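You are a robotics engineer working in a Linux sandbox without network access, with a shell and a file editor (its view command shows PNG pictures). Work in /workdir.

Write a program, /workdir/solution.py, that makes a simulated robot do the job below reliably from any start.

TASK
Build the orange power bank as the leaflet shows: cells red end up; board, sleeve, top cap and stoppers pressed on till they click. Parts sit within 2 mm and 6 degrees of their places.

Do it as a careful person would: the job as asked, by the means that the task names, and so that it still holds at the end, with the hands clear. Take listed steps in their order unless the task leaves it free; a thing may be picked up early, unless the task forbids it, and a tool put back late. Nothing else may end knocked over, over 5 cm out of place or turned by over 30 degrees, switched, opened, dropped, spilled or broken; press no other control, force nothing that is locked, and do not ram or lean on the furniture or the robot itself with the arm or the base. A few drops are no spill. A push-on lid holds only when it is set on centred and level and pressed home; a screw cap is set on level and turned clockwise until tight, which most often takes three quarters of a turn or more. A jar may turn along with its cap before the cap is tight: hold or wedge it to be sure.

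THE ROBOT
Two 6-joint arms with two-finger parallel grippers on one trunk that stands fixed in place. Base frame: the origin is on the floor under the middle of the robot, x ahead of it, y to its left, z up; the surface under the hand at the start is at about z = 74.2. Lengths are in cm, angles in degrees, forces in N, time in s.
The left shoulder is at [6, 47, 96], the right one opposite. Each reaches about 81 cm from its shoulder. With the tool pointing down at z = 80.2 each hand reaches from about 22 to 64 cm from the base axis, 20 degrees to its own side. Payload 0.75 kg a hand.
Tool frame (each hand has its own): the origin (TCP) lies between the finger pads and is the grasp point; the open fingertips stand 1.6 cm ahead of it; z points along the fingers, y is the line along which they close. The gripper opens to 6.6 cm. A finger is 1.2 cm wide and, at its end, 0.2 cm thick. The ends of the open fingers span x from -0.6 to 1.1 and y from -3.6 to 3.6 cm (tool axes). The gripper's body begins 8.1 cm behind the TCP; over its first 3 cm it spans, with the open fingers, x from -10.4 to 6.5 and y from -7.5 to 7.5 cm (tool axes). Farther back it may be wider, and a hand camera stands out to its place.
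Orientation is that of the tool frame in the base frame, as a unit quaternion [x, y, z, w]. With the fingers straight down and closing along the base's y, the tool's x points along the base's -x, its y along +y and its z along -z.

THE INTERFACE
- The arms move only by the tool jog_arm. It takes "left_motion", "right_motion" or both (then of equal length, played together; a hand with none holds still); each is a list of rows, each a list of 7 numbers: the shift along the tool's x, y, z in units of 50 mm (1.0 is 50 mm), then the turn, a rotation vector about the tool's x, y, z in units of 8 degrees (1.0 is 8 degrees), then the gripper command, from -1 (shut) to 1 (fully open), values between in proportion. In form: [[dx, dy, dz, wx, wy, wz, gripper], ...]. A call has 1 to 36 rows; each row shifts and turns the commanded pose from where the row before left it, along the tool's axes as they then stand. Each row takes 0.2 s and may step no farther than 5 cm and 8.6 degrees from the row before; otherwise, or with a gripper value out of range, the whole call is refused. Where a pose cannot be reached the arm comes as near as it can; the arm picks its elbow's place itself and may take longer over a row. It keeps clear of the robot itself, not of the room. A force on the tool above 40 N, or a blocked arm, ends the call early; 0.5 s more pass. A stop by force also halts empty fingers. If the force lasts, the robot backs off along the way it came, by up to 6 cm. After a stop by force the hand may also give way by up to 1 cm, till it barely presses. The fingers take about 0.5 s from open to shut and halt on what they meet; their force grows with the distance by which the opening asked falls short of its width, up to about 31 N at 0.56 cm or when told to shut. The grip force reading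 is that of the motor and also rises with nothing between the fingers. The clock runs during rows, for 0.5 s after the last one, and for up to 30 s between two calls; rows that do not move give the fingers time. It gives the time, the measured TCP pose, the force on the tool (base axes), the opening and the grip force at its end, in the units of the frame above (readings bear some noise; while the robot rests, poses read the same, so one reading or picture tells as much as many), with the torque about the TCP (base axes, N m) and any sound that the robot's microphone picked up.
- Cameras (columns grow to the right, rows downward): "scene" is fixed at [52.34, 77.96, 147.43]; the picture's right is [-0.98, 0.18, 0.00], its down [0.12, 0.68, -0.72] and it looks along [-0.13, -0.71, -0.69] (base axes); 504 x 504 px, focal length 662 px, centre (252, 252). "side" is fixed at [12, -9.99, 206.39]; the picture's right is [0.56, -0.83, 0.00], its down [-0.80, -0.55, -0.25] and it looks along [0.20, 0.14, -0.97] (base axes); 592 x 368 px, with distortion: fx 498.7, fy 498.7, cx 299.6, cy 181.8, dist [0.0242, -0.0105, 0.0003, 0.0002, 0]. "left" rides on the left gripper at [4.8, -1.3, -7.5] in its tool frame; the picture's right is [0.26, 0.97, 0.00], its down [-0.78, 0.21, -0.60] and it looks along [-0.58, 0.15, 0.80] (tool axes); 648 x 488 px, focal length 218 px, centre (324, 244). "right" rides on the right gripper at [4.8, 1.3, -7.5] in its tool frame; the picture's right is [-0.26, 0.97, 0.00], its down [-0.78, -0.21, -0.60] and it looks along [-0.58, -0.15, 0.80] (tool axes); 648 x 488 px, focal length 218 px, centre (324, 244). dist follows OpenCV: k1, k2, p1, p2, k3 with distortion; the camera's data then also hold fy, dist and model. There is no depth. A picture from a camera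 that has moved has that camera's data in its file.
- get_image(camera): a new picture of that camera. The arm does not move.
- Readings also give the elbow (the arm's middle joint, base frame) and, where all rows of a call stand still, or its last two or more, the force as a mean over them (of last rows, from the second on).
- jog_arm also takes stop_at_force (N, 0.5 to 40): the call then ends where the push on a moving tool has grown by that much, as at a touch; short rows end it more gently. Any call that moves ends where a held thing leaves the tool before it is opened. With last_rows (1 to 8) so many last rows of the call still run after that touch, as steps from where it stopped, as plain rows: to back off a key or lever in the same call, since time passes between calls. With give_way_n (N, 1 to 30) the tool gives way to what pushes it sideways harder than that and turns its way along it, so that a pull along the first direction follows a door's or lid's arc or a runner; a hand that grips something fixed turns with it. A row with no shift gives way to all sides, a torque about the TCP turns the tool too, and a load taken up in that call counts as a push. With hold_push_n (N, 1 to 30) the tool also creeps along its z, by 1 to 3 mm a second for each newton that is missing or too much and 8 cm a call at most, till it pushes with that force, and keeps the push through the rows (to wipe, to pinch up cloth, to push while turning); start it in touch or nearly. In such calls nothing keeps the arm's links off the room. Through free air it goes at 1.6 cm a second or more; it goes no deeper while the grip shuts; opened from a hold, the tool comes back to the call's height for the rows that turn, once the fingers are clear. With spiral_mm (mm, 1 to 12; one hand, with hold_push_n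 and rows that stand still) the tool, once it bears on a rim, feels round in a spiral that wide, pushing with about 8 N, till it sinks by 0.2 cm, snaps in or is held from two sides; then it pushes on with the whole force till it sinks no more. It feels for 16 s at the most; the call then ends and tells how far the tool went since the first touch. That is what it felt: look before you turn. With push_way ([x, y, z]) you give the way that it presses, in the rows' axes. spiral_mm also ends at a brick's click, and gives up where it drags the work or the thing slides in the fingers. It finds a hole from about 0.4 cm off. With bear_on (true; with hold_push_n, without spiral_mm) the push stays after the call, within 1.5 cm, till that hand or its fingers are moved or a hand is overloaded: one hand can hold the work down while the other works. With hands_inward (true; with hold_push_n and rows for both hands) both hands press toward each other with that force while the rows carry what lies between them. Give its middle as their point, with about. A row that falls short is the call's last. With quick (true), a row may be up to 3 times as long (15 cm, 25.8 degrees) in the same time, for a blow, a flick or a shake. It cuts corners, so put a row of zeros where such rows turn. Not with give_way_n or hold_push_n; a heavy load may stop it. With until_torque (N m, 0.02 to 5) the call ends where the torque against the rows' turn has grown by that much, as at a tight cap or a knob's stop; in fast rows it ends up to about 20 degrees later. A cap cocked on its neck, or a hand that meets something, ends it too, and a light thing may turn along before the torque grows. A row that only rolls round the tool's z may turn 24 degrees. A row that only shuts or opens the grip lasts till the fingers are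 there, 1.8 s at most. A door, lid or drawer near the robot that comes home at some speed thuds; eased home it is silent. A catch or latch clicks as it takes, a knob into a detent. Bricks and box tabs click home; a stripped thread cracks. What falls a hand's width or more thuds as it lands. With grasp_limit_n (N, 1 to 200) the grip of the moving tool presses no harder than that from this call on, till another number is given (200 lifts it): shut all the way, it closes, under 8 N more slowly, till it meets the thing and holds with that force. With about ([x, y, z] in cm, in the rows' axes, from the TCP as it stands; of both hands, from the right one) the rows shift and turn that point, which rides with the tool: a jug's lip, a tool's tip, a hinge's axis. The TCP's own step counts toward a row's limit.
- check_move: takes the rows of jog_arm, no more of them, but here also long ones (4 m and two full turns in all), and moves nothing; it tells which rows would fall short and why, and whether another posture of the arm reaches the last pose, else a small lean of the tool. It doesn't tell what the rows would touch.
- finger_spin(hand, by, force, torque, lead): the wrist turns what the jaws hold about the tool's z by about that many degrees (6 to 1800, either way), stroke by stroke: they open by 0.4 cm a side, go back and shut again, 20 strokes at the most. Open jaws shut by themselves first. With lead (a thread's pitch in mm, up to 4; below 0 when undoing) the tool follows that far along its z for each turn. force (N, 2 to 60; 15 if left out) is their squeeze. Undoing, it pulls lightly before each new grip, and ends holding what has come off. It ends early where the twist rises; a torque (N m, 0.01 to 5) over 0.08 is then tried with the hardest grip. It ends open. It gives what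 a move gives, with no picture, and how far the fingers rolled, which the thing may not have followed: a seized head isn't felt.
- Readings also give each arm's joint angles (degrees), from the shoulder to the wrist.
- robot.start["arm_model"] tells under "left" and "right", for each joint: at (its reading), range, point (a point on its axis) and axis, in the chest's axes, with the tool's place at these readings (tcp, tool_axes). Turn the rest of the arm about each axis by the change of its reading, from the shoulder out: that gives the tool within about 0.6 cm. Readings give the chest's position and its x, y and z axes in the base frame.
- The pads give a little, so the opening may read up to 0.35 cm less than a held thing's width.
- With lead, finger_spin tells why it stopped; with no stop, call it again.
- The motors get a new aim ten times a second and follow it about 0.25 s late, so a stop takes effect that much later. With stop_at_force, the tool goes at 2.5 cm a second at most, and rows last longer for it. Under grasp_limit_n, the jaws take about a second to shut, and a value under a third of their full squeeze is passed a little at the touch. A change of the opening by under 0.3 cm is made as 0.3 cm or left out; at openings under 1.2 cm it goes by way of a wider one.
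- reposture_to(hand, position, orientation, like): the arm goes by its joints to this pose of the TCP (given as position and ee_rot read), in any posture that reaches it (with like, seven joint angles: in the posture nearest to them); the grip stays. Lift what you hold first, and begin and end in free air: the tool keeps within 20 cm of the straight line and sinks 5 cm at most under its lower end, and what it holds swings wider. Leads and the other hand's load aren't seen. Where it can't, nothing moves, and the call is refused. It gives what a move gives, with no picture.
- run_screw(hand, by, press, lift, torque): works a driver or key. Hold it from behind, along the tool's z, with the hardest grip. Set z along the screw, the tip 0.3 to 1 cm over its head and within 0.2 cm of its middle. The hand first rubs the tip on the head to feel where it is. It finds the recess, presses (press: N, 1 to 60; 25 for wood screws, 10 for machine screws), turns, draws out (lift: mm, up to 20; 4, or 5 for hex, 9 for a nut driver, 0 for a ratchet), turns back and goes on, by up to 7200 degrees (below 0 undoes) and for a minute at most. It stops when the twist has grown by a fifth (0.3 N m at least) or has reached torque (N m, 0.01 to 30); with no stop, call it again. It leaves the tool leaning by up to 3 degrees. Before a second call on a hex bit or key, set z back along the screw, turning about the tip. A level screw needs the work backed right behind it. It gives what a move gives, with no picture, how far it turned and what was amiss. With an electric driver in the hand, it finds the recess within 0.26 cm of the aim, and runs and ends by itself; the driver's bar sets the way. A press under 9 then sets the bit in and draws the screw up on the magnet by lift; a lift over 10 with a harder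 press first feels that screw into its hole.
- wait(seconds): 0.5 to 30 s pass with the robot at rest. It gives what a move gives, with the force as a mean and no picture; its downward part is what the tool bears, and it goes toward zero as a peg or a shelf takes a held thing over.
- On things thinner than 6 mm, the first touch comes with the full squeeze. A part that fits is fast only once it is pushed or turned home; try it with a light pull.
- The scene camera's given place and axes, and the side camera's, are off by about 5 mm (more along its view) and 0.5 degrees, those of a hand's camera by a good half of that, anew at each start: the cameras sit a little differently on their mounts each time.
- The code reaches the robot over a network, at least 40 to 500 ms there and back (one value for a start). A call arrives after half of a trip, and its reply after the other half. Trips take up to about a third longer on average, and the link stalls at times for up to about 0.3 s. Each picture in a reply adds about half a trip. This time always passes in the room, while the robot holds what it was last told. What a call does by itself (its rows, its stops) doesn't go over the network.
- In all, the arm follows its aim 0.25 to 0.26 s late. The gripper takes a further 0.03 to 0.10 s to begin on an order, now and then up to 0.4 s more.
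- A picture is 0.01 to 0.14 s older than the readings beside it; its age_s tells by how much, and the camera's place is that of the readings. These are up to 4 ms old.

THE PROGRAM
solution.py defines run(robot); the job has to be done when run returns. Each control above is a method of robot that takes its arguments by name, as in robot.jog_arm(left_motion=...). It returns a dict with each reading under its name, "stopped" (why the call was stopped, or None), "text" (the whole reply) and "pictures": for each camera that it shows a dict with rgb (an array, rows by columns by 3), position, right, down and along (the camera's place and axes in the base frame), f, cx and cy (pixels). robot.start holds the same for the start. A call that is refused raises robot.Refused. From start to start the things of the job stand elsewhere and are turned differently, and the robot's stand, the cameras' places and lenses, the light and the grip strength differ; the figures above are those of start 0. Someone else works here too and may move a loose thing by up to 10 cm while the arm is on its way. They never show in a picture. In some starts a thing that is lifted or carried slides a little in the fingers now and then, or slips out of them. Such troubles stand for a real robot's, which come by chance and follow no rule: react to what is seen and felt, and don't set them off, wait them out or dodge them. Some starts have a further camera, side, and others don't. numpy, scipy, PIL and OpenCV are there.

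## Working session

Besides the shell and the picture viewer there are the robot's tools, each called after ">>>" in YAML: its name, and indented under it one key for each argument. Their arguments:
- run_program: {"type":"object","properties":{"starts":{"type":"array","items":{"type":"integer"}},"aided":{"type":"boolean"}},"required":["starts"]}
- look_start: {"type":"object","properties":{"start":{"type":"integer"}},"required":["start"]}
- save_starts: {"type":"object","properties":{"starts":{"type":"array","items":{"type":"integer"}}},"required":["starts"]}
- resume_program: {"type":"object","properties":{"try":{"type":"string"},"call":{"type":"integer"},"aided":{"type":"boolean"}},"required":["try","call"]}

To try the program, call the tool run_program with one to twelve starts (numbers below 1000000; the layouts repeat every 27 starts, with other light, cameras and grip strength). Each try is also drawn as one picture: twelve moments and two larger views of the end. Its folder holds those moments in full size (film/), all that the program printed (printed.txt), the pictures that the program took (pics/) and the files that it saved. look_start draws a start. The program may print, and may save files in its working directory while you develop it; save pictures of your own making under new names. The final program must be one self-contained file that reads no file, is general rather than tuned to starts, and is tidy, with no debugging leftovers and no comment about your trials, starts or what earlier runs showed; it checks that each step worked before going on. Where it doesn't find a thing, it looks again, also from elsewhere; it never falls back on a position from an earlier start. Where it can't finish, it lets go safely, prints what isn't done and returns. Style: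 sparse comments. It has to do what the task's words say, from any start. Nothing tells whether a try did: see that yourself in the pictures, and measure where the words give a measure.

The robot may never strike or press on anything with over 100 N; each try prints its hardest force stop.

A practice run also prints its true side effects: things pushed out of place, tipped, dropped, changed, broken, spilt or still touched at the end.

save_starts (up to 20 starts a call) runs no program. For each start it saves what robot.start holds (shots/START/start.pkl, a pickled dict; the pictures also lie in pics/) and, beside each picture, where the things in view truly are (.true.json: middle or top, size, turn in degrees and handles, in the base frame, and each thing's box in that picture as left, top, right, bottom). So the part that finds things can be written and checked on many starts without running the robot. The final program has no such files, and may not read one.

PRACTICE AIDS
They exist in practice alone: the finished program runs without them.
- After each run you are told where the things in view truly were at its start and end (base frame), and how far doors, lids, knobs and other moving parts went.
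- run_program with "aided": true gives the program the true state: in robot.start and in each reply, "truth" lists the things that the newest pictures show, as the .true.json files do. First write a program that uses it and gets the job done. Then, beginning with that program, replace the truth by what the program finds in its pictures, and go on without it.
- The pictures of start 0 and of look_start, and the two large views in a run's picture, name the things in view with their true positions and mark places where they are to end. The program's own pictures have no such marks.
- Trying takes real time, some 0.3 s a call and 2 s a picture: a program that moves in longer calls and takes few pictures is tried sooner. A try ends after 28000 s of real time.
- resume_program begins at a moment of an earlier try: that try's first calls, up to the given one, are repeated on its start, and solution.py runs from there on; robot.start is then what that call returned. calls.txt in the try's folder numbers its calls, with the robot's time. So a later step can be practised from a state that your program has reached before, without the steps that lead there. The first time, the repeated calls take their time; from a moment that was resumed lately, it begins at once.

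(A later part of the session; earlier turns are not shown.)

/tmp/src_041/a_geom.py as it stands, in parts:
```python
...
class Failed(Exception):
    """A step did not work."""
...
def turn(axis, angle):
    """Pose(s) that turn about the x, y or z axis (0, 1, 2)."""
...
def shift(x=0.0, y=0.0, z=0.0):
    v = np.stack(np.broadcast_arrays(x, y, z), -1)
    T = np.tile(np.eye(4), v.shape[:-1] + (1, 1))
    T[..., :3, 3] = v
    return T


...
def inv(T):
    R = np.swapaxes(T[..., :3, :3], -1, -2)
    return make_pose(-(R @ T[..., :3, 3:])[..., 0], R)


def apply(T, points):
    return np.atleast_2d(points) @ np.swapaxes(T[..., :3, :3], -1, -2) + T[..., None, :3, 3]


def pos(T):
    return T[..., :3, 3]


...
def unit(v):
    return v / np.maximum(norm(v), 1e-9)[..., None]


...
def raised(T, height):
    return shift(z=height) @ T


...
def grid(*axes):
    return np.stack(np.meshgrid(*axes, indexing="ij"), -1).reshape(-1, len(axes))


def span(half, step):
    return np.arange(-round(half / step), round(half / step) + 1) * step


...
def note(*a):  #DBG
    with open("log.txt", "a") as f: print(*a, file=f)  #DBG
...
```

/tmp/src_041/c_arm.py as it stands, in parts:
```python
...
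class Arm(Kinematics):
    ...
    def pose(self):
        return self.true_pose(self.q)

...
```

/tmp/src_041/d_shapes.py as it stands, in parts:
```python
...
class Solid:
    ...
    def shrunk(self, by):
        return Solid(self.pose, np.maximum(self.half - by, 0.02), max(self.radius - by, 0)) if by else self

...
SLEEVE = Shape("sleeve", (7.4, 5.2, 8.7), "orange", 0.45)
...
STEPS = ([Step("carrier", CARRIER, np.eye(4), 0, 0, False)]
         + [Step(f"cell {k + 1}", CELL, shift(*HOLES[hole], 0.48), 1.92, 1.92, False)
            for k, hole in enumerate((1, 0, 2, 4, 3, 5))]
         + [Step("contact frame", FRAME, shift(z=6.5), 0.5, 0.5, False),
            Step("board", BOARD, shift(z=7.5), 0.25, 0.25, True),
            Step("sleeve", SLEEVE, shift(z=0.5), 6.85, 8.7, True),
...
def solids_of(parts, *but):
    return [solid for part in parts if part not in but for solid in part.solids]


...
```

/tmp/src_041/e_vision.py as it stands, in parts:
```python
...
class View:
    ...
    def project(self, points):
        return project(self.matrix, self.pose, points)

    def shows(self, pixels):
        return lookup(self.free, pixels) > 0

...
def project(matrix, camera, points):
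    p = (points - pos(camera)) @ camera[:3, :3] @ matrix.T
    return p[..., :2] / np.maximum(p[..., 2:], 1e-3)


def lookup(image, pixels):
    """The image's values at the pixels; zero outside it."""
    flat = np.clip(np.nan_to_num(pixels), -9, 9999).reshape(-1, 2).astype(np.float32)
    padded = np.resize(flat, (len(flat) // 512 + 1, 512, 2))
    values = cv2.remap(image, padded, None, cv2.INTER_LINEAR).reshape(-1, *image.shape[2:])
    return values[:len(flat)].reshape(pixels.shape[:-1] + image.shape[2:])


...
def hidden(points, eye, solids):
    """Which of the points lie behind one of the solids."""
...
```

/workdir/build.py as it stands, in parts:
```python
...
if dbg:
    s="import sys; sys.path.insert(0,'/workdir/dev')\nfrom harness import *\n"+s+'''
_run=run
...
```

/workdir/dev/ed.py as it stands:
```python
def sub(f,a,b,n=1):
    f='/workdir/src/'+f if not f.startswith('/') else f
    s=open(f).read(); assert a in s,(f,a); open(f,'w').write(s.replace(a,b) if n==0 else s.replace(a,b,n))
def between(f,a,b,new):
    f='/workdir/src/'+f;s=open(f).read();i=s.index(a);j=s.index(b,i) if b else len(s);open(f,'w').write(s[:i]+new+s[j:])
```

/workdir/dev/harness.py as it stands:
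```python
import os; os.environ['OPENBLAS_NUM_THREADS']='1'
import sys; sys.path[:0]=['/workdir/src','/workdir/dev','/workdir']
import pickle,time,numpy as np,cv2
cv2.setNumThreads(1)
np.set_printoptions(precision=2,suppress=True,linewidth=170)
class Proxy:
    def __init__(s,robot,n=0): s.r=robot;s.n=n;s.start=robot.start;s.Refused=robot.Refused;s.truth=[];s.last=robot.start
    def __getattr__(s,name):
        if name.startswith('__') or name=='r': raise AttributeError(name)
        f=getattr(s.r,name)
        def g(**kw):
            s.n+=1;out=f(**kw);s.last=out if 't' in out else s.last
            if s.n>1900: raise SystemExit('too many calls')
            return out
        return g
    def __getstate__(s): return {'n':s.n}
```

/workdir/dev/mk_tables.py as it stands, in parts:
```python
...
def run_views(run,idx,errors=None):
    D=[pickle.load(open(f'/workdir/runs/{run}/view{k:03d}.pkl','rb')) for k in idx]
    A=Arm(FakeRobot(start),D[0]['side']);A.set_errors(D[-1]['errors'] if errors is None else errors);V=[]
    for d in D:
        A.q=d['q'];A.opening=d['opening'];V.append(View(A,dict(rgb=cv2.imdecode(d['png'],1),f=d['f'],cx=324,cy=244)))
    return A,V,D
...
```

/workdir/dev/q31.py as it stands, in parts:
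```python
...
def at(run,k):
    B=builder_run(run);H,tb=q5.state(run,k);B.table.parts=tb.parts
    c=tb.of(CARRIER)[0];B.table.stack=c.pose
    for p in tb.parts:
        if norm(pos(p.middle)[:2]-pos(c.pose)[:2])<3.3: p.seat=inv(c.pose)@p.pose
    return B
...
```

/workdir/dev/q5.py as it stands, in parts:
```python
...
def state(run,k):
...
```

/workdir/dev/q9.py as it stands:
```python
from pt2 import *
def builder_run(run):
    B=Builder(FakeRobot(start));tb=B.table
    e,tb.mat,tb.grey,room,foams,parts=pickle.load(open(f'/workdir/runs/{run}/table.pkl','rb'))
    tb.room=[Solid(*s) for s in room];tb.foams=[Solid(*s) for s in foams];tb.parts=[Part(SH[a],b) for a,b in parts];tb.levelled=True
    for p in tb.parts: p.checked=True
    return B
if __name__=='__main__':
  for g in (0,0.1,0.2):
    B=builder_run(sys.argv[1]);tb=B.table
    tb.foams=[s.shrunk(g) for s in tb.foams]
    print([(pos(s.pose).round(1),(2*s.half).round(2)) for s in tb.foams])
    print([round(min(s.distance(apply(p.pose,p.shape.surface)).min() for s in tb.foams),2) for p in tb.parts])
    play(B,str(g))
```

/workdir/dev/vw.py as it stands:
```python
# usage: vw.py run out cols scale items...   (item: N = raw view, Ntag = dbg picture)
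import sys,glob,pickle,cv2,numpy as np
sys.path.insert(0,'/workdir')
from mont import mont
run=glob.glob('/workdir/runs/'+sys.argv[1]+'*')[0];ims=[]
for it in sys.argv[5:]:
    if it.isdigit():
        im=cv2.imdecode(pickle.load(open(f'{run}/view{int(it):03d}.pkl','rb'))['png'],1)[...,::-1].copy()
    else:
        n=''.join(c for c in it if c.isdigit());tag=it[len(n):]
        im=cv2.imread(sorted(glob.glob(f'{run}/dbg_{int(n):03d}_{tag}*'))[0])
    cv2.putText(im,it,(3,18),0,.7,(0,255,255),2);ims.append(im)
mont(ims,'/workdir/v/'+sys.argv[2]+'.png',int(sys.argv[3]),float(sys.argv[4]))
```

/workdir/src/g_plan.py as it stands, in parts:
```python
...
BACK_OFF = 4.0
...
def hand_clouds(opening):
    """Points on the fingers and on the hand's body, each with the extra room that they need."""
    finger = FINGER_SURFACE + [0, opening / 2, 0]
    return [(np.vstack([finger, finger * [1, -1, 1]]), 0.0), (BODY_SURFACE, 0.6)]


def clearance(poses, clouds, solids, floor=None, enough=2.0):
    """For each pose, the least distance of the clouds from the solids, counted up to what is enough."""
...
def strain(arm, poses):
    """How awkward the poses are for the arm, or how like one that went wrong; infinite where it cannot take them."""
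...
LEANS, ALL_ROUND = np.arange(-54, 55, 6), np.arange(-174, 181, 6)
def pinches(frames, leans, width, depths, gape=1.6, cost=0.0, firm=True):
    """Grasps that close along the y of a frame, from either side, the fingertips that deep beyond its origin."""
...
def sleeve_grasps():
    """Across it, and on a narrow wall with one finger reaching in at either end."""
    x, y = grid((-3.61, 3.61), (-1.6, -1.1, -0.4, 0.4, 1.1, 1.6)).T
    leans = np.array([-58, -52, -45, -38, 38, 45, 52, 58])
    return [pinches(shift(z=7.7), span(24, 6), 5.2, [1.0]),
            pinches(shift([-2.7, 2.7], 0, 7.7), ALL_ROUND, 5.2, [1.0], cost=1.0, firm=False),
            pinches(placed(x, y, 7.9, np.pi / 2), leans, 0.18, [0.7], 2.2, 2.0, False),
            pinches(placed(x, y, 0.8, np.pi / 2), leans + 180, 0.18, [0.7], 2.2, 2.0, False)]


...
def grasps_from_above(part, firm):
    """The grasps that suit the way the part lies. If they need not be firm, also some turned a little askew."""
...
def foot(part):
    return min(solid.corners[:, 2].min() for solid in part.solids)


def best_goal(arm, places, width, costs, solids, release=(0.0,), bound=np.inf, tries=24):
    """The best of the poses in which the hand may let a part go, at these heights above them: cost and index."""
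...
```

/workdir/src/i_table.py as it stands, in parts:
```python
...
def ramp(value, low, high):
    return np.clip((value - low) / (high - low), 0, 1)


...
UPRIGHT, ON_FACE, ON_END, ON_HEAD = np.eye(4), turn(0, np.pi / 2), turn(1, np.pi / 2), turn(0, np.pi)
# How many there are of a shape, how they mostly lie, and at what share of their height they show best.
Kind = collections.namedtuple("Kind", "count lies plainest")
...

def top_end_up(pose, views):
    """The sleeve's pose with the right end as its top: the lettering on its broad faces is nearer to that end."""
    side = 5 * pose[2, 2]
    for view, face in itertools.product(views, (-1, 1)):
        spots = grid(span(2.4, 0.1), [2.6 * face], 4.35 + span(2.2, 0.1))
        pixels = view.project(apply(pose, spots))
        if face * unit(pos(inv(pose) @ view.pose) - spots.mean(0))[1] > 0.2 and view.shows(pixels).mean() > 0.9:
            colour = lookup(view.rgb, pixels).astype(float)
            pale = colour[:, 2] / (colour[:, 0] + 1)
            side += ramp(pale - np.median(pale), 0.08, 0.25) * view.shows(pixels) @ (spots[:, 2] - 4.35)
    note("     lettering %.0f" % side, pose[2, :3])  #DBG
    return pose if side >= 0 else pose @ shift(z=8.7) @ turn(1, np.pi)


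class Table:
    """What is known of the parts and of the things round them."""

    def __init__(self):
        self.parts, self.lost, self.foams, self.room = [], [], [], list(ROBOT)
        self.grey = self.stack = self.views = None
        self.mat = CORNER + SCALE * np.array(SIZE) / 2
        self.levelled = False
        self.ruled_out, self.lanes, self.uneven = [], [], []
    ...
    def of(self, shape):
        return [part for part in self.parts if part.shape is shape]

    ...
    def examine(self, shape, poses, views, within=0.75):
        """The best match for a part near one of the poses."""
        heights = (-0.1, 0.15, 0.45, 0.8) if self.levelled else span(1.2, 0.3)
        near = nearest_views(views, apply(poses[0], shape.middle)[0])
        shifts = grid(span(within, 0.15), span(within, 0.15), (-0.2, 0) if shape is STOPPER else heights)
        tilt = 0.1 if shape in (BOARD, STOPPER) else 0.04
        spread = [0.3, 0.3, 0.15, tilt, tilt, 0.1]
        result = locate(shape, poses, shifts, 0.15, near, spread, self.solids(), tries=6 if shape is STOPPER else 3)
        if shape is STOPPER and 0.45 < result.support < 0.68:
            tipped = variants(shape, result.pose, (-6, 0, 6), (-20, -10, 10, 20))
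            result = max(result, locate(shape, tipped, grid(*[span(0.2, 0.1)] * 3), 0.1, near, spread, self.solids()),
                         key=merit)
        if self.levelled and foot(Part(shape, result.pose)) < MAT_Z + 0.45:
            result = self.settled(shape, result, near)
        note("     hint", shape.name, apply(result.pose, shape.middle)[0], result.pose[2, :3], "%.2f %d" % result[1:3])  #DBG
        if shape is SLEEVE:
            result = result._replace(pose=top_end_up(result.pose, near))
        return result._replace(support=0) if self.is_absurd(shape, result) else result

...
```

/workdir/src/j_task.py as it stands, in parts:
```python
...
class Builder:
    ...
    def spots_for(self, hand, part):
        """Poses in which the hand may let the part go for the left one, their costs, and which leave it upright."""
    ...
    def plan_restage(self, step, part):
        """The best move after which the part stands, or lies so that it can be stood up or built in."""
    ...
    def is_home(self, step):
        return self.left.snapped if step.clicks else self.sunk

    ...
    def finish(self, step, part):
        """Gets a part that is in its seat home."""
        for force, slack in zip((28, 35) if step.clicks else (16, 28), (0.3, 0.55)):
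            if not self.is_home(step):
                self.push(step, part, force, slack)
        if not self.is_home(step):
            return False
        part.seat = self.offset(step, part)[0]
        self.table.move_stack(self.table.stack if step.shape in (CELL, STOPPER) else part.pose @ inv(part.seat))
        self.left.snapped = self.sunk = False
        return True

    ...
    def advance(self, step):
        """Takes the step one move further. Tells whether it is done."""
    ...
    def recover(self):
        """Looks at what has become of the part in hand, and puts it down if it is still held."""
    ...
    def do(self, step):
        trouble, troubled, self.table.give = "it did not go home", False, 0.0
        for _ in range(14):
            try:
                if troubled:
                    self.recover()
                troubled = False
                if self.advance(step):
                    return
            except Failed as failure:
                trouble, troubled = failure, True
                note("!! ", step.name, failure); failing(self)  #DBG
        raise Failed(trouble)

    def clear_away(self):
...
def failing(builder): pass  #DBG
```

View /workdir/runs/043_start297/film.png

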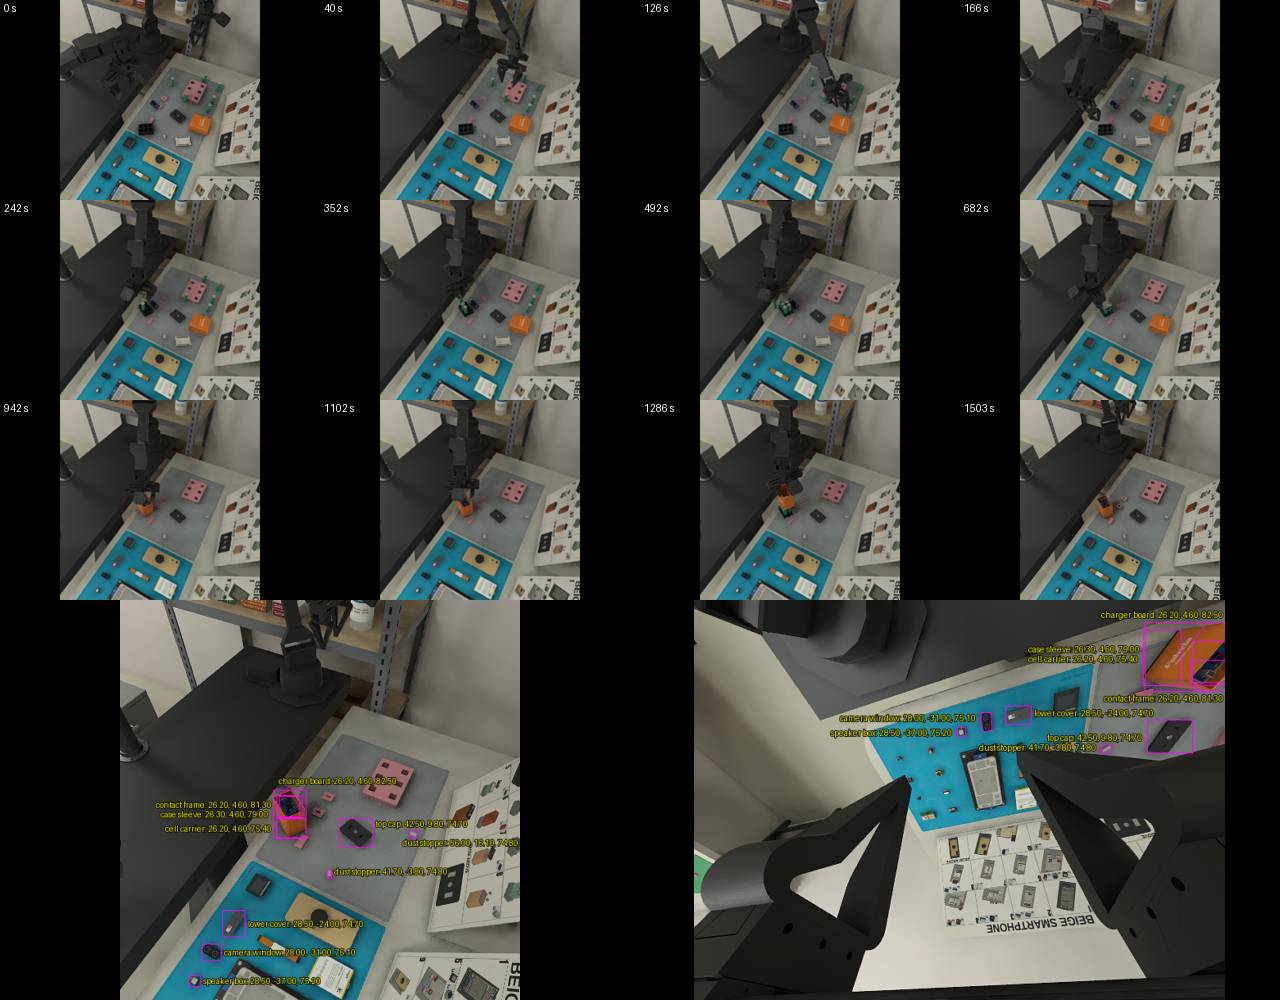

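```bash
cd /workdir && python dev/vw.py 043_start297 a297 3 0.62 109 110 111 112 113 123
```

```text
(no output)
```

View /workdir/v/a297.png

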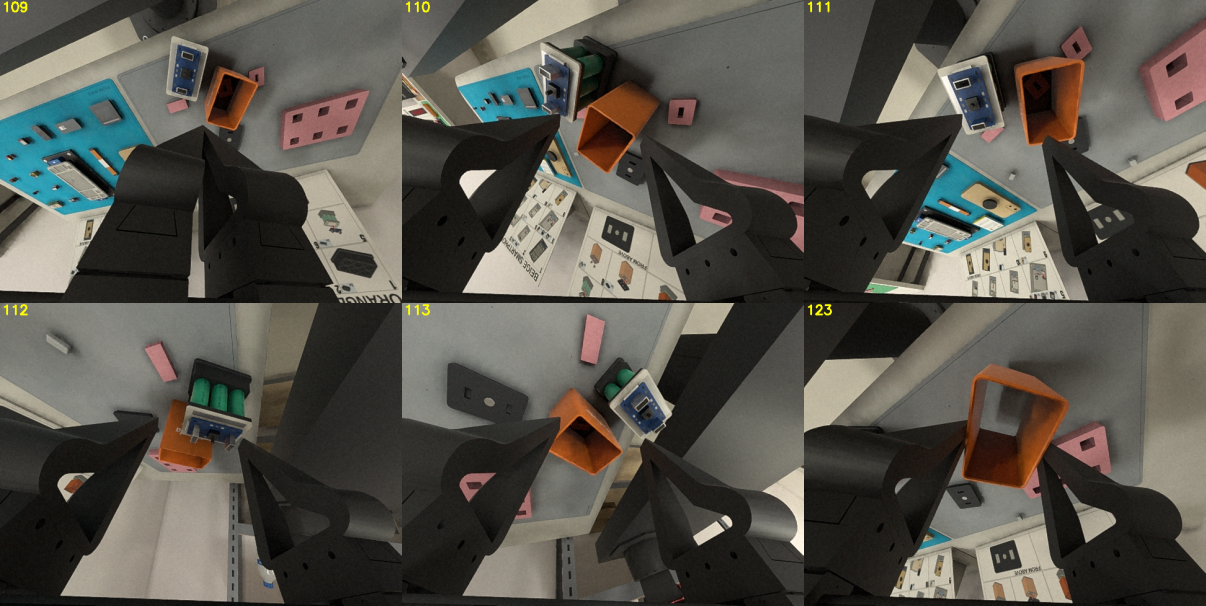

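```bash
cd /workdir && grep -n -A14 "^def hidden" src/*.py | cut -d- -f3- ; grep -n -A12 "def shows\|def without" src/e_vision.py | cut -d- -f2-; for d in runs/04[0-3]*; do echo -n "$(basename $d): "; grep -B1 lettering $d/log.txt | awk '/hint sleeve/{s=$(NF-1)} /lettering/{ if (s>0.6) printf "%s ", $2}'; echo; done | cut -c1-100 | paste - - 
```

```text
src/e_vision.py:86:def hidden(points, eye, solids):
    """Which of the points lie behind one of the solids."""
    result = np.zeros(len(points), bool)
    for solid in solids:
        outside = points @ solid.planes[:, :3].T + solid.planes[:, 3] + 0.06
        rate = (eye - points) @ solid.planes[:, :3].T
        t = -outside / np.where(np.abs(rate) < 1e-9, 1e-9, rate)
        result |= np.where(rate < 0, t, 0).max(1) < np.where(rate >= 0, t, 1).min(1)
    return result


def facing(shape, eye):
    """The cue of each edge sample as seen from a point of the part's frame, and which side is inside."""
    towards = eye[..., None, :] - shape.samples[:, 0]
    grazing = 0.03 * norm(towards) * (np.abs(shape.samples[:, 1, 2]) < 0.05)
36:    def shows(self, pixels):
        return lookup(self.free, pixels) > 0

    @functools.lru_cache(10)
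    def slope(self, blur):
        """How the colours change across two pixels, along the columns and along the rows."""
        image = cv2.GaussianBlur(self.rgb.astype(np.float32) / 255, (0, 0), blur)
        level = 2 * np.sqrt(cv2.GaussianBlur(image.mean(2), (0, 0), 4) + 0.01)[..., None] / max(blur, 1)
        return [cv2.Sobel(image, -1, k, 1 - k, ksize=1) / level for k in (1, 0)]

46:    def without(self, solids):
        """Which pixels show neither the fingers nor any of the solids."""
        free = np.ones_like(self.free)
        for solid in solids:
            points = solid.corners
            points = points[(points - pos(self.pose)) @ self.pose[:3, 2] > 2]
            if len(points):
                cv2.fillConvexPoly(free, cv2.convexHull(self.project(points).round().astype(np.int32)), 0)
        return self.free & cv2.erode(free, np.ones((3, 3)))

    def laid_on(self, plane, scale, size, image, free=None):
        """The image on the xy plane of a pose, where it is seen, and the map back to its pixels."""
        H = (self.matrix @ (inv(self.pose) @ plane)[:3])[:, [0, 1, 3]] * [scale, scale, 1]
040_start190: -1557 	040_start191: -1577 
040_start193: -1534 	040_start195: 2199 
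040_start196: -1243 	040_start197: -1481 
040_start199: 1650 	040_start202: 1695 
040_start203: -1513 	040_start206: -1285 
040_start210: -1422 	040_start211: 1240 
041_start195: 2276 	041_start196: -1617 
041_start206: -1290 	041_start210: -1424 
041_start212: -1732 	041_start213: 1447 
041_start214: -1008 	041_start215: 1369 
041_start237: -1938 	041_start264: -1368 
042_start206: -1285 	042_start215: 1373 
042_start223: -1496 	042_start264: -1359 
042_start291: -1424 	043_start297: 1833 -429 
043_start299: -1718 	043_start303: 1372 
043_start306: -1673 	043_start308: 1291 563 
043_start309: -824 	043_start312: -1553 
043_start313: -2087 	043_start315: 577 
043_start316: 689 	043_start317: -1620 
043_start319: 1212 	
```

```bash
cd /workdir && echo "sleeve pushes that failed twice:"; for d in runs/0[34]*; do [ -f $d/log.txt ] && awk -v d=$d '/== sleeve/{f=1} /#### done 10/{f=0} f&&/pushed/{n++; s=s" "$NF} END{if(n) print d, s}' $d/log.txt | cut -c1-100; done; cat > /tmp/e1.py <<'E'
import sys;sys.path.insert(0,'/workdir/dev')
from ed import *
between('i_table.py','def top_end_up','class Table','''def top_end_up(pose, views, solids):
    """The sleeve's pose with the right end as its top: the lettering on its broad faces is nearer to that end."""
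    side, solids = 5 * pose[2, 2], [solid.shrunk(-0.3) for solid in solids]
    for view, face in itertools.product(views, (-1, 1)):
        spots = grid(span(2.4, 0.1), [2.6 * face], 4.35 + span(2.2, 0.1))
        pixels = view.project(apply(pose, spots))
        seen = view.shows(pixels) & ~hidden(apply(pose, spots), pos(view.pose), solids)
        if face * unit(pos(inv(pose) @ view.pose) - spots.mean(0))[1] > 0.2 and seen.mean() > 0.9:
            colour = lookup(view.rgb, pixels).astype(float)
            pale = colour[:, 2] / (colour[:, 0] + 1)
            side += ramp(pale - np.median(pale), 0.08, 0.25) * seen @ (spots[:, 2] - 4.35)
    note("     lettering %.0f" % side, pose[2, :3])  #DBG
    return pose if side >= 0 else pose @ END_FOR_END


''')
sub('i_table.py','top_end_up(result.pose, near))','top_end_up(result.pose, near, solids_of(self.parts) + self.foams))')
sub('i_table.py','''# How many there are of a shape''','''END_FOR_END = shift(z=SLEEVE.size[2]) @ turn(1, np.pi)
# How many there are of a shape''')
sub('j_task.py','''        if not self.is_home(step):
            return False
        part.seat''','''        if not self.is_home(step):
            if step.shape is SLEEVE and self.sunk:  # It slides on either way up, but clicks only the right way.
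                part.pose = part.pose @ END_FOR_END
            return False
        part.seat''')
sub('j_task.py','''        trouble, troubled, self.table.give = "it did not go home", False, 0.0
        for _ in range(14):
            try:
                if troubled:
                    self.recover()
                troubled = False
                if self.advance(step):
                    return
            except Failed as failure:
                trouble, troubled = failure, True
                note("!! ", step.name, failure); failing(self)  #DBG
        raise Failed(trouble)
''','''        trouble, self.table.give = None, 0.0
        for _ in range(16):
            try:
                if trouble:
                    self.recover()
                trouble = None
                if self.advance(step):
                    return
            except Failed as failure:
                trouble = failure
                note("!! ", step.name, failure); failing(self)  #DBG
        raise Failed(trouble or f"the {step.shape.name} did not go home")
''')
E
python /tmp/e1.py; grep -n -A8 "def shrunk" src/d_shapes.py; python build.py dbg 6 1300; cd dev; cat > q34.py <<'E'
from q9 import *
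import q5,i_table
from mk_tables import run_views
for run,ks,k in (('043_start297',range(109,114),114),):
    A,V,D=run_views(run,list(ks));H,tb=q5.state(run,k)
    s=tb.of(SLEEVE)[0];i_table.note=print
    for vs in [V]+[[v] for v in V]:
        print(top_end_up(s.pose,vs,solids_of(tb.parts,s)+tb.foams)[2,2])
E
python q34.py
```

```text
sleeve pushes that failed twice:
runs/031_start143  True
runs/033_start144  False True
runs/035_start144  False True
runs/036_start170  False False False False False False False False False False False False False Fal
runs/043_start297  False False False False False False False False False False False False False Fal
22:    def shrunk(self, by):
23-        return Solid(self.pose, np.maximum(self.half - by, 0.02), max(self.radius - by, 0)) if by else self
24-
25-    def distance(self, points):
26-        p = np.abs((points - pos(self.pose)) @ self.pose[:3, :3]) - self.half
27-        flat = p[..., :2] + self.radius
28-        side = norm(np.maximum(flat, 0)) + np.minimum(flat.max(-1), 0) - self.radius
29-        height = p[..., 2]
30-        return np.hypot(np.maximum(side, 0), np.maximum(height, 0)) + np.minimum(np.maximum(side, height), 0)
2537 lines
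     lettering -5 [-0.  0. -1.]
0.9999919521634603
     lettering -5 [-0.  0. -1.]
0.9999919521634603
     lettering -5 [-0.  0. -1.]
0.9999919521634603
     lettering -5 [-0.  0. -1.]
0.9999919521634603
     lettering -5 [-0.  0. -1.]
0.9999919521634603
     lettering -5 [-0.  0. -1.]
0.9999919521634603
```

```bash
cd /workdir && sed -i 's/return pose if side >= 0 else pose @ END_FOR_END/return pose if (side >= 0) == hasattr(top_end_up, "honest") else pose @ END_FOR_END/; s/^                part.pose = part.pose @ END_FOR_END/                part.pose = part.pose @ END_FOR_END; top_end_up.honest = True; note("== FLIP")/' solution.py && grep -n "honest" solution.py
```

```text
1745:    return pose if (side >= 0) == hasattr(top_end_up, "honest") else pose @ END_FOR_END
2369:                part.pose = part.pose @ END_FOR_END; top_end_up.honest = True; note("== FLIP")
```

>>> run_program:
  starts: [316,317]
  aided: true

```text
start 316: the program ran to its end; ended at 868 s after 488 calls; force stops 0; side effects: none; picture: runs/044_start316/film.png
truly, at the start (base frame, cm): cell carrier middle [40.9, 18.7, 75.4], turned 175.0 degrees; lithium cell middle [43.5, 39.7, 77.4], turned 118.0 degrees; lithium cell middle [47.0, 29.5, 77.4], turned -50.0 degrees; lithium cell middle [58.3, 21.6, 77.4], turned 135.0 degrees; lithium cell middle [28.7, 42.5, 77.4], turned 44.0 degrees; lithium cell middle [32.4, 26.0, 77.4], turned 148.0 degrees; lithium cell middle [28.1, 17.2, 77.4], turned 124.0 degrees; contact frame middle [41.2, -5.2, 74.8], turned -98.0 degrees; charger board middle [37.9, 4.2, 75.0], turned -82.0 degrees; case sleeve middle [51.1, -0.9, 76.8], turned 86.0 degrees; top cap middle [54.6, 31.5, 74.7], turned 6.0 degrees; dust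 stopper middle [30.1, 22.2, 74.8], turned -52.0 degrees; dust stopper middle [52.3, 25.2, 74.8], turned -102.0 degrees; upper cover middle [28.5, -14.0, 74.7], turned -90.0 degrees; back shell middle [45.5, -14.5, 75.1], turned -90.0 degrees; lower cover middle [28.5, -24.0, 74.7], turned -90.0 degrees
truly, at the end (base frame, cm): cell carrier middle [40.9, 18.5, 75.4], turned 177.0 degrees; lithium cell middle [40.9, 19.7, 77.9], turned -127.0 degrees; lithium cell middle [40.9, 17.5, 77.9], turned -66.0 degrees; lithium cell middle [38.8, 19.7, 77.9], turned -91.0 degrees; lithium cell middle [43.1, 19.5, 77.9], turned -171.0 degrees; lithium cell middle [38.7, 17.6, 77.9], turned 9.0 degrees; lithium cell middle [43.1, 17.4, 77.9], turned 168.0 degrees; contact frame middle [40.9, 18.5, 81.3], turned -3.0 degrees; charger board middle [40.9, 18.5, 82.5], turned 176.0 degrees; case sleeve middle [40.9, 18.6, 79.0], turned 177.0 degrees; top cap middle [54.6, 31.7, 74.7], turned 4.0 degrees; dust stopper middle [30.1, 22.2, 74.8], turned -52.0 degrees; dust stopper middle [50.9, 26.5, 74.7], turned -10.0 degrees; leaflet middle [73.3, 24.7, 87.3], turned -86.0 degrees; speaker box middle [28.5, -37.0, 75.2], turned -90.0 degrees; camera window middle [28.0, -31.0, 75.1], turned -90.0 degrees
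too many failures
END calls 488 t 868.1 cpu 163

start 317: the program ran to its end; ended at 901 s after 444 calls; force stops 0; side effects: none; picture: runs/044_start317/film.png
truly, at the start (base frame, cm): cell carrier middle [37.9, 17.4, 75.4], turned 165.0 degrees; lithium cell middle [53.1, 33.8, 77.4], turned -33.0 degrees; lithium cell middle [47.0, 29.5, 77.4], turned -50.0 degrees; lithium cell middle [41.7, 8.3, 77.4], turned 118.0 degrees; lithium cell middle [37.7, 31.9, 77.4], turned -108.0 degrees; lithium cell middle [36.9, 24.4, 77.4], turned 43.0 degrees; lithium cell middle [32.3, 4.3, 77.4], turned 126.0 degrees; contact frame middle [54.3, 18.6, 74.8], turned -56.0 degrees; charger board middle [42.6, -1.7, 75.0], turned -165.0 degrees; case sleeve middle [50.9, 6.6, 76.8], turned 179.0 degrees; top cap middle [29.2, 39.2, 74.7], turned -131.0 degrees; dust stopper middle [27.1, 26.8, 74.8], turned -16.0 degrees; dust stopper middle [34.2, -1.0, 74.8], turned 87.0 degrees; upper cover middle [28.5, -14.0, 74.7], turned -90.0 degrees; lower cover middle [28.5, -24.0, 74.7], turned -90.0 degrees; back shell middle [45.5, -14.5, 75.1], turned -90.0 degrees
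truly, at the end (base frame, cm): cell carrier middle [38.4, 17.0, 75.4], turned 165.0 degrees; lithium cell middle [38.1, 16.0, 77.9], turned -73.0 degrees; lithium cell middle [38.7, 18.1, 77.9], turned -117.0 degrees; lithium cell middle [36.6, 18.7, 77.9], turned 153.0 degrees; lithium cell middle [36.0, 16.6, 77.9], turned -117.0 degrees; lithium cell middle [40.8, 17.5, 77.9], turned 131.0 degrees; contact frame middle [38.3, 17.0, 81.3], turned -15.0 degrees; charger board middle [38.3, 17.0, 82.5], turned 164.0 degrees; case sleeve middle [38.4, 17.0, 79.0], turned -15.0 degrees; top cap middle [29.2, 39.2, 74.7], turned -131.0 degrees; dust stopper middle [27.1, 26.8, 74.8], turned -16.0 degrees; dust stopper middle [34.2, -1.0, 74.8], turned 87.0 degrees; leaflet middle [73.1, 18.4, 87.3], turned -92.0 degrees; back shell middle [45.5, -14.5, 75.1], turned -90.0 degrees; speaker box middle [28.5, -37.0, 75.2], turned -90.0 degrees; camera window middle [28.0, -31.0, 75.1], turned -90.0 degrees
too many failures
END calls 444 t 900.5 cpu 271
```

```bash
cd /workdir; for r in 044_start316 044_start317; do echo "--- $r"; awk '/#### done 9/{f=1} f' runs/$r/log.txt | grep -E "==|!!|TEXT|put |lettering|hint sleeve|pushed|grip" | sed -E 's/ bias.*//; s/\s+/ /g' | cut -c1-140 | head -30; done
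```

```text
--- 044_start316
== restage sleeve left 14.7 [56.88 -0.9 76.8 ] -> [31.1 31.7 74.2] [0. 0. 1.] lean 45 skew 0
 grip [-0.01 0.11 -0.11] [ 0.09 -0.13 -0.06] 0.11 32.0
 put (array([31.1, 31.7, 74.2]), array([0., 0., 1.]))
== sleeve 3.7 [31.21 31.7 74.3 ] lean 0 5.2 0.0
 grip [ 0.05 -0.05 0.07] [0.31 0.11 0.07] 5.11 33.0
 pushed 0.09 [ 1.1 -2.1 1.3] False
 pushed 0.11 [ 5.3 -3.3 0.2] False
== FLIP
!! sleeve the sleeve cannot be reached
 hint sleeve [42.11 18.79 79.11] [ 0. 0. -1.] 0.89 367
 lettering 395 [ 0. 0. -1.]
!! sleeve the sleeve cannot be reached
 hint sleeve [42.11 18.8 79.11] [ 0. 0. -1.] 0.90 372
 lettering 392 [ 0. 0. -1.]
!! sleeve the sleeve cannot be reached
--- 044_start317
== restage sleeve right 26.2 [52.58 13.18 76.83] -> [44.6 3.95 74.2 ] [0. 0. 1.] lean 45 skew 0
== restage sleeve right 25.7 [52.58 13.18 76.83] -> [44.6 3.95 74.2 ] [0. 0. 1.] lean 45 skew 0
 grip [-0.14 -0.01 -0.14] [ 0.08 -0.38 0.3 ] 0.11 32.9
 put (array([44.6 , 3.95, 74.2 ]), array([0., 0., 1.]))
== sleeve 3.9 [44.89 4.45 74.26] lean 6 5.2 0.0
 grip [ 0.08 -0.01 -0.03] [ 0.12 0.04 -0.11] 5.11 33.5
 pushed 0.17 [ 3. -1.2 2.3] False
 pushed 0.16 [-1.7 0.7 1.3] False
== FLIP
!! sleeve the sleeve cannot be reached
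 hint sleeve [39.74 18.82 79.13] [ 0. -0.01 -1. ] 0.74 416
 lettering 1010 [ 0. -0.01 -1. ]
!! sleeve the sleeve cannot be reached
 hint sleeve [39.72 18.79 79.11] [-0.01 -0. -1. ] 0.72 416
 lettering 509 [-0.01 -0. -1. ]
 hint sleeve [39.72 18.79 79.11] [ 0.01 -0. 1. ] 0.72 417
 lettering -508 [ 0.01 -0. 1. ]
 hint sleeve [41.5 20.83 78.68] [-1. -0.01 0. ] 0.17 342
 lettering 0 [-1. -0.01 0. ]
 hint sleeve [43.11 16.32 78.79] [-1. 0.01 -0.01] 0.09 355
 lettering -0 [-1. 0.01 -0.01]
 hint sleeve [39.72 18.79 79.12] [ 0. -0. 1.] 0.72 417
 lettering -514 [ 0. -0. 1.]
 hint sleeve [39.72 18.79 79.12] [ 0.01 -0. 1. ] 0.72 416
 lettering -513 [ 0.01 -0. 1. ]
 hint sleeve [39.72 18.79 79.12] [-0.01 -0. -1. ] 0.72 416
 lettering 513 [-0.01 -0. -1. ]
 hint sleeve [32.21 21.48 76.8 ] [-0. 1. -0.] 0.14 228
 lettering -0 [-0. 1. -0.]
 hint sleeve [32.21 21.48 76.8 ] [0. 1. 0.] 0.14 228
```

```bash
cd /workdir && cat > /tmp/e1.py <<'E'
import sys;sys.path.insert(0,'/workdir/dev')
from ed import *
sub('g_plan.py','''            pinches(shift([-2.7, 2.7], 0, 7.7), ALL_ROUND, 5.2, [1.0], cost=1.0, firm=False),
''','''            pinches(shift(z=1.0), span(24, 6) + 180, 5.2, [1.0], firm=False),
            pinches(shift([-2.7, 2.7], 0, 7.7), ALL_ROUND, 5.2, [1.0], cost=1.0, firm=False),
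''')
E
python /tmp/e1.py; python build.py dbg 6 1300; grep -n "placed sleeve" runs/044_start31[67]/log.txt | cut -c1-70; cd dev; cat > q35.py <<'E'
from q31 import *
B=at(sys.argv[1],int(sys.argv[2]));part=B.table.of(SLEEVE)[0];part.seat=None;step=STEPS[9]
if part.pose[2,2]>0: part.pose=part.pose@END_FOR_END
for _ in range(4):
    t=time.time();hand,plan=B.plan_restage(step,part)
    if plan.grasp is None: print('none');break
    print(hand.side,'%.1f'%plan.cost,plan.grasp.width,pos(part.pose),pos(plan.goal),plan.goal[2,:3],'%.0f s'%(time.time()-t))
    part.dead_ends.append(part.pose);part.pose=plan.goal
    if plan.goal[2,2]>0.7: break
E
for r in 044_start316 044_start317; do k=$(grep "placed sleeve" ../runs/$r/log.txt | tail -1 | sed -E 's/.*#([0-9]+).*/\1/'); python q35.py $r $k; done
```

```text
2538 lines
runs/044_start316/log.txt:266:  placed sleeve #100 [0.   0.01 0.1 ] [0
runs/044_start316/log.txt:271:  placed sleeve #101 [ 0.09 -0.03  0.1 ]
runs/044_start316/log.txt:277:  placed sleeve #102 [ 0.14 -0.08  0.18]
runs/044_start317/log.txt:195:  placed sleeve #88 [-0.15  0.02  0.21] 
runs/044_start317/log.txt:201:  placed sleeve #89 [-0.05  0.02  0.13] 
runs/044_start317/log.txt:207:  placed sleeve #90 [-0.02  0.01  0.2 ] 
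none
none
```

```bash
cd /workdir/dev; cat > q36.py <<'E'
from q31 import *
B=at('044_start316',102);part=B.table.of(SLEEVE)[0];part.seat=None;step=STEPS[9]
if part.pose[2,2]>0: part.pose=part.pose@END_FOR_END
hand=B.left;solids=B.table.solids(part)
print(part.pose,foot(part))
g=grasps_from_above(part,False);picks=part.pose@g.pose
costs=(strain(hand,picks)+strain(hand,picks@shift(z=-BACK_OFF))+strain(hand,raised(picks,2.5)))/3+g.cost
goals,gc,_=B.spots_for(hand,part)
print(np.unique(goals[np.isfinite(gc)][:,2,:3].round(2),axis=0))
for i in np.argsort(costs)[:10]:
    way,clouds=picks[i]@shift(z=[0,-1,-2.5,-BACK_OFF]),hand_clouds(g[i].opening)
    print('%.1f'%costs[i],g[i].width,g[i].skew,clearance(way,clouds,part.solids,foot(part)-0.25).min(),clearance(way,clouds,solids).min(),best_goal(hand,goals@g[i].pose,g[i].width,gc,solids))
E
python q36.py
```

```text
[[-1.    0.04 -0.   42.08]
 [ 0.04  1.   -0.   18.87]
 [ 0.   -0.   -1.   83.5 ]
 [ 0.    0.    0.    1.  ]] 74.78496425076716
[[-1.  0.  0.]
 [ 0. -1.  0.]
 [ 0.  0.  1.]
 [ 0.  1.  0.]
 [ 1.  0.  0.]]
0.0 5.2 0.0 0.6999999999999963 0.9211101866023892 (inf, None)
0.1 5.2 0.0 0.6999999999999961 0.9214296358032765 (inf, None)
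0.1 5.2 0.0 0.699999999999996 0.9223746447004338 (inf, None)
0.3 5.2 0.0 0.6999999999999966 0.9217893877763133 (inf, None)
0.3 5.2 0.0 0.6999999999999961 0.9232260016852445 (inf, None)
0.4 5.2 0.0 0.6999999999999957 0.9209165028268966 (inf, None)
0.5 5.2 0.0 0.6999999999999964 0.9222980437856393 (inf, None)
0.5 5.2 0.0 0.6999999999999953 0.9212272529105396 (inf, None)
0.5 5.2 0.0 0.6999999999999962 0.9221855010036029 (inf, None)
0.6 5.2 0.0 0.6999999999999955 0.9230559637053068 (inf, None)
```

```bash
cd /workdir && cat > /tmp/e1.py <<'E'
import sys;sys.path.insert(0,'/workdir/dev')
from ed import *
sub('g_plan.py','''            pinches(shift(z=1.0), span(24, 6) + 180, 5.2, [1.0], firm=False),
            pinches(shift([-2.7, 2.7], 0, 7.7), ALL_ROUND, 5.2, [1.0], cost=1.0, firm=False),
''','''            pinches(shift(*grid((-2.7, 2.7), [0], (1.0, 7.7)).T), ALL_ROUND, 5.2, [1.0], cost=1.0, firm=False),
''')
E
python /tmp/e1.py; python build.py dbg 6 1300; cd dev; python q35.py 044_start316 102; python q35.py 044_start317 90; grep -n "" ../dev/pt2.py | head -40
```

```text
2537 lines
left 40.6 5.2 [42.08 18.87 83.5 ] [28.92 27.93 77.9 ] [1. 0. 0.] 5 s
left 12.6 5.2 [28.92 27.93 77.9 ] [31.1 31.7 74.2] [0. 0. 1.] 2 s
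left 45.7 5.2 [39.65 18.86 83.53] [44.68 10.03 77.9 ] [1. 0. 0.] 4 s
left 15.0 5.2 [44.68 10.03 77.9 ] [46.1   5.45 74.2 ] [0. 0. 1.] 2 s
1:# offline planner on surveyed tables
2:from sv import *
3:from j_task import *
4:import j_task
5:j_task.note=lambda *a:0
6:start=pickle.load(open('/workdir/dev/sv_27.pkl','rb'))['start']
7:SH={s.name:s for s in KIT}
8:def builder(n):
9:    B=Builder(FakeRobot(start));tb=B.table
10:    e,tb.mat,tb.grey,room,foams,parts=pickle.load(open(f'/workdir/dev/tab_{n}.pkl','rb'))
11:    tb.room=[Solid(*s) for s in room];tb.foams=[Solid(*s) for s in foams];tb.parts=[Part(SH[a],b) for a,b in parts];tb.levelled=True
12:    for p in tb.parts: p.checked=True
13:    return B
14:def play(B,tag,steps=STEPS):
15:    tb=B.table;log=[];t0=time.time()
16:    def restage(part,hand,plan):
17:        log.append('%s:%s%.0f/l%.0f/s%.0f%s'%(part.shape.name[:3],hand.side[0].upper(),plan.cost,np.arccos(-(part.pose@plan.grasp.pose)[2,2])/DEG,plan.grasp.skew/DEG,'' if plan.goal[2,2]>.7 else '~'));part.dead_ends.append(part.pose);part.pose=plan.goal;part.moves+=1
18:    def install(step,part,plan):
19:        log.append('%s%.0f/%.0f'%(step.shape.name[:2],plan.cost,np.arccos(-plan.grasp.pose[2,2])/DEG));part.pose=tb.stack@seats_of(step)[plan.goal];B.sunk=B.left.snapped=True
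20:    B.restage,B.install=restage,install
21:    try:
22:        for step in steps:
23:            for _ in range(6):
24:                if B.advance(step): break
25:            else: raise Failed('loop '+step.name)
26:            if step.shape is CARRIER: log.append('[%.0f]'%norm((pos(tb.stack)-B.left.shoulder)[:2]))
27:    except Failed as e: log.append('FAILED '+str(e))
28:    print(tag,'%.0fs'%(time.time()-t0),' '.join(log),flush=True)
29:if __name__=='__main__':
30:  for n in list(map(int,sys.argv[1:])):
31:    for flip in (0,1):
32:        B=builder(n)
33:        if flip:
34:            L=[p for p in B.table.parts if p.pose[2,2]<.5]
35:            if not L: continue
36:            for p in L: p.pose=p.middle@turn(0 if p.shape is STOPPER else 1,np.pi)@shift(*-p.shape.middle) if p.shape is not STOPPER else nudged(p.pose,pos(p.middle),np.r_[0,0,0,0,0,np.pi])
37:        play(B,f'{n} {flip}')
```

```bash
cd /workdir && sed -i 's/return pose if side >= 0 else pose @ END_FOR_END/return pose if (side >= 0) == hasattr(top_end_up, "honest") else pose @ END_FOR_END/; s/^                part.pose = part.pose @ END_FOR_END/                part.pose = part.pose @ END_FOR_END; top_end_up.honest = True; note("== FLIP")/' solution.py && grep -c "honest" solution.py
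```

```text
2
```

>>> run_program:
  starts: [316,317]
  aided: true

```text
start 316: the program ran to its end; ended at 914 s after 558 calls; force stops 0; side effects: none; picture: runs/045_start316/film.png
truly, at the start (base frame, cm): cell carrier middle [40.9, 18.7, 75.4], turned 175.0 degrees; lithium cell middle [43.5, 39.7, 77.4], turned 118.0 degrees; lithium cell middle [47.0, 29.5, 77.4], turned -50.0 degrees; lithium cell middle [58.3, 21.6, 77.4], turned 135.0 degrees; lithium cell middle [28.7, 42.5, 77.4], turned 44.0 degrees; lithium cell middle [32.4, 26.0, 77.4], turned 148.0 degrees; lithium cell middle [28.1, 17.2, 77.4], turned 124.0 degrees; contact frame middle [41.2, -5.2, 74.8], turned -98.0 degrees; charger board middle [37.9, 4.2, 75.0], turned -82.0 degrees; case sleeve middle [51.1, -0.9, 76.8], turned 86.0 degrees; top cap middle [54.6, 31.5, 74.7], turned 6.0 degrees; dust stopper middle [30.1, 22.2, 74.8], turned -52.0 degrees; dust stopper middle [52.3, 25.2, 74.8], turned -102.0 degrees; upper cover middle [28.5, -14.0, 74.7], turned -90.0 degrees; back shell middle [45.5, -14.5, 75.1], turned -90.0 degrees; lower cover middle [28.5, -24.0, 74.7], turned -90.0 degrees
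truly, at the end (base frame, cm): cell carrier middle [41.5, 18.2, 75.4], turned 178.0 degrees; lithium cell middle [41.5, 19.3, 77.9], turned -135.0 degrees; lithium cell middle [41.5, 17.1, 77.9], turned -64.0 degrees; lithium cell middle [43.7, 19.2, 77.9], turned -9.0 degrees; lithium cell middle [39.3, 19.4, 77.9], turned -103.0 degrees; lithium cell middle [39.3, 17.1, 77.9], turned -1.0 degrees; lithium cell middle [43.7, 17.0, 77.9], turned 167.0 degrees; contact frame middle [41.5, 18.2, 81.3], turned -2.0 degrees; charger board middle [41.5, 18.2, 82.5], turned 178.0 degrees; case sleeve middle [41.5, 18.2, 79.1], turned -2.0 degrees; top cap middle [41.5, 18.2, 83.4], turned -2.0 degrees; dust stopper middle [43.5, 18.1, 84.0], turned 178.0 degrees; dust stopper middle [39.5, 18.3, 84.0], turned 179.0 degrees; speaker box middle [28.5, -37.0, 75.2], turned -90.0 degrees; camera window middle [28.0, -31.0, 75.1], turned -90.0 degrees; board cleaner bottle middle [15.0, 71.3, 103.4], turned 0.0 degrees
The power bank is built.
END calls 558 t 913.7 cpu 114

start 317: the program ran to its end; ended at 1110 s after 627 calls; force stops 0; side effects: none; picture: runs/045_start317/film.png
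truly, at the start (base frame, cm): cell carrier middle [37.9, 17.4, 75.4], turned 165.0 degrees; lithium cell middle [53.1, 33.8, 77.4], turned -33.0 degrees; lithium cell middle [47.0, 29.5, 77.4], turned -50.0 degrees; lithium cell middle [41.7, 8.3, 77.4], turned 118.0 degrees; lithium cell middle [37.7, 31.9, 77.4], turned -108.0 degrees; lithium cell middle [36.9, 24.4, 77.4], turned 43.0 degrees; lithium cell middle [32.3, 4.3, 77.4], turned 126.0 degrees; contact frame middle [54.3, 18.6, 74.8], turned -56.0 degrees; charger board middle [42.6, -1.7, 75.0], turned -165.0 degrees; case sleeve middle [50.9, 6.6, 76.8], turned 179.0 degrees; top cap middle [29.2, 39.2, 74.7], turned -131.0 degrees; dust stopper middle [27.1, 26.8, 74.8], turned -16.0 degrees; dust stopper middle [34.2, -1.0, 74.8], turned 87.0 degrees; upper cover middle [28.5, -14.0, 74.7], turned -90.0 degrees; lower cover middle [28.5, -24.0, 74.7], turned -90.0 degrees; back shell middle [45.5, -14.5, 75.1], turned -90.0 degrees
truly, at the end (base frame, cm): cell carrier middle [38.5, 17.0, 75.4], turned 165.0 degrees; lithium cell middle [40.3, 15.4, 77.9], turned -46.0 degrees; lithium cell middle [38.7, 18.1, 77.9], turned -115.0 degrees; lithium cell middle [36.6, 18.7, 77.9], turned -74.0 degrees; lithium cell middle [40.9, 17.5, 77.9], turned -5.0 degrees; lithium cell middle [36.1, 16.5, 77.9], turned -15.0 degrees; contact frame middle [38.5, 17.0, 81.3], turned -15.0 degrees; charger board middle [38.5, 17.0, 82.5], turned 165.0 degrees; case sleeve middle [38.5, 17.0, 79.1], turned 165.0 degrees; top cap middle [38.5, 17.0, 83.4], turned 165.0 degrees; dust stopper middle [40.4, 16.5, 84.0], turned -16.0 degrees; dust stopper middle [36.5, 17.5, 84.0], turned -15.0 degrees; speaker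 box middle [28.5, -37.0, 75.2], turned -90.0 degrees; camera window middle [28.0, -31.0, 75.1], turned -90.0 degrees; lower cover middle [28.5, -24.0, 74.7], turned -90.0 degrees; board cleaner bottle middle [15.0, 71.3, 103.4], turned 0.0 degrees
The power bank is built.
END calls 627 t 1110.1 cpu 156
```

```bash
cd /workdir; for r in 045_start316 045_start317; do echo "--- $r"; awk '/#### done 9/{f=1} f' runs/$r/log.txt | grep -E "==|!!|TEXT [^h]" | sed -E 's/\s+/ /g' | cut -c1-120 | head -12; done; python build.py && python dev/lint.py && cp solution.py /tmp/final_046.py; python build.py dbg 6 1300; grep -c honest solution.py
```

```text
--- 045_start316
== restage sleeve left 14.7 [56.86 -0.88 76.8 ] -> [31.1 31.7 74.2] [0. 0. 1.] lean 45 skew 0
== sleeve 3.7 [31.49 31.67 74.3 ] lean 0 5.2 0.0
== FLIP
== restage sleeve left 41.0 [42.61 18.52 83.5 ] -> [28.92 27.93 77.9 ] [1. 0. 0.] lean 54 skew 0
!! sleeve there is no clear way
!! sleeve there is no clear way
== restage sleeve left 13.1 [45.2 9.92 77.9 ] -> [31.1 31.7 74.2] [0. 0. 1.] lean 42 skew 0
== sleeve 3.6 [31.25 31.56 74.31] lean 0 5.2 0.0
== top cap 6.2 [55.73 31.92 74.21] lean 0 5.2 0.0
== stopper 1 3.8 [31.21 22.36 74.19] lean 6 1.0 0.0
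== stopper 2 3.8 [53.52 25.61 74.16] lean 6 1.8 0.0
--- 045_start317
== restage sleeve right 26.1 [52.57 13.2 76.82] -> [44.6 5.45 74.2 ] [0. 0. 1.] lean 45 skew 0
== restage sleeve right 25.5 [52.57 13.2 76.82] -> [44.6 5.45 74.2 ] [0. 0. 1.] lean 45 skew 0
== sleeve 3.8 [44.7 5.85 74.27] lean 6 5.2 0.0
== FLIP
== restage sleeve left 45.0 [39.42 19.23 83.68] -> [37.83 6.27 77.9 ] [1. 0. 0.] lean 36 skew 0
!! sleeve there is no clear way
!! sleeve there is no clear way
== restage sleeve left 16.1 [54.35 19.49 77.94] -> [46.1 5.45 74.2 ] [0. 0. 1.] lean 36 skew 0
== sleeve 3.9 [46.14 5.35 74.23] lean 6 5.2 0.0
== top cap 6.9 [29.48 40.83 74.2 ] lean 0 5.2 0.0
== stopper 1 3.3 [27.93 28.22 74.17] lean 6 1.0 0.0
== stopper 2 3.4 [36.24 0.58 74.15] lean 0 1.0 0.0
2456 lines
long []
2537 lines
0
```

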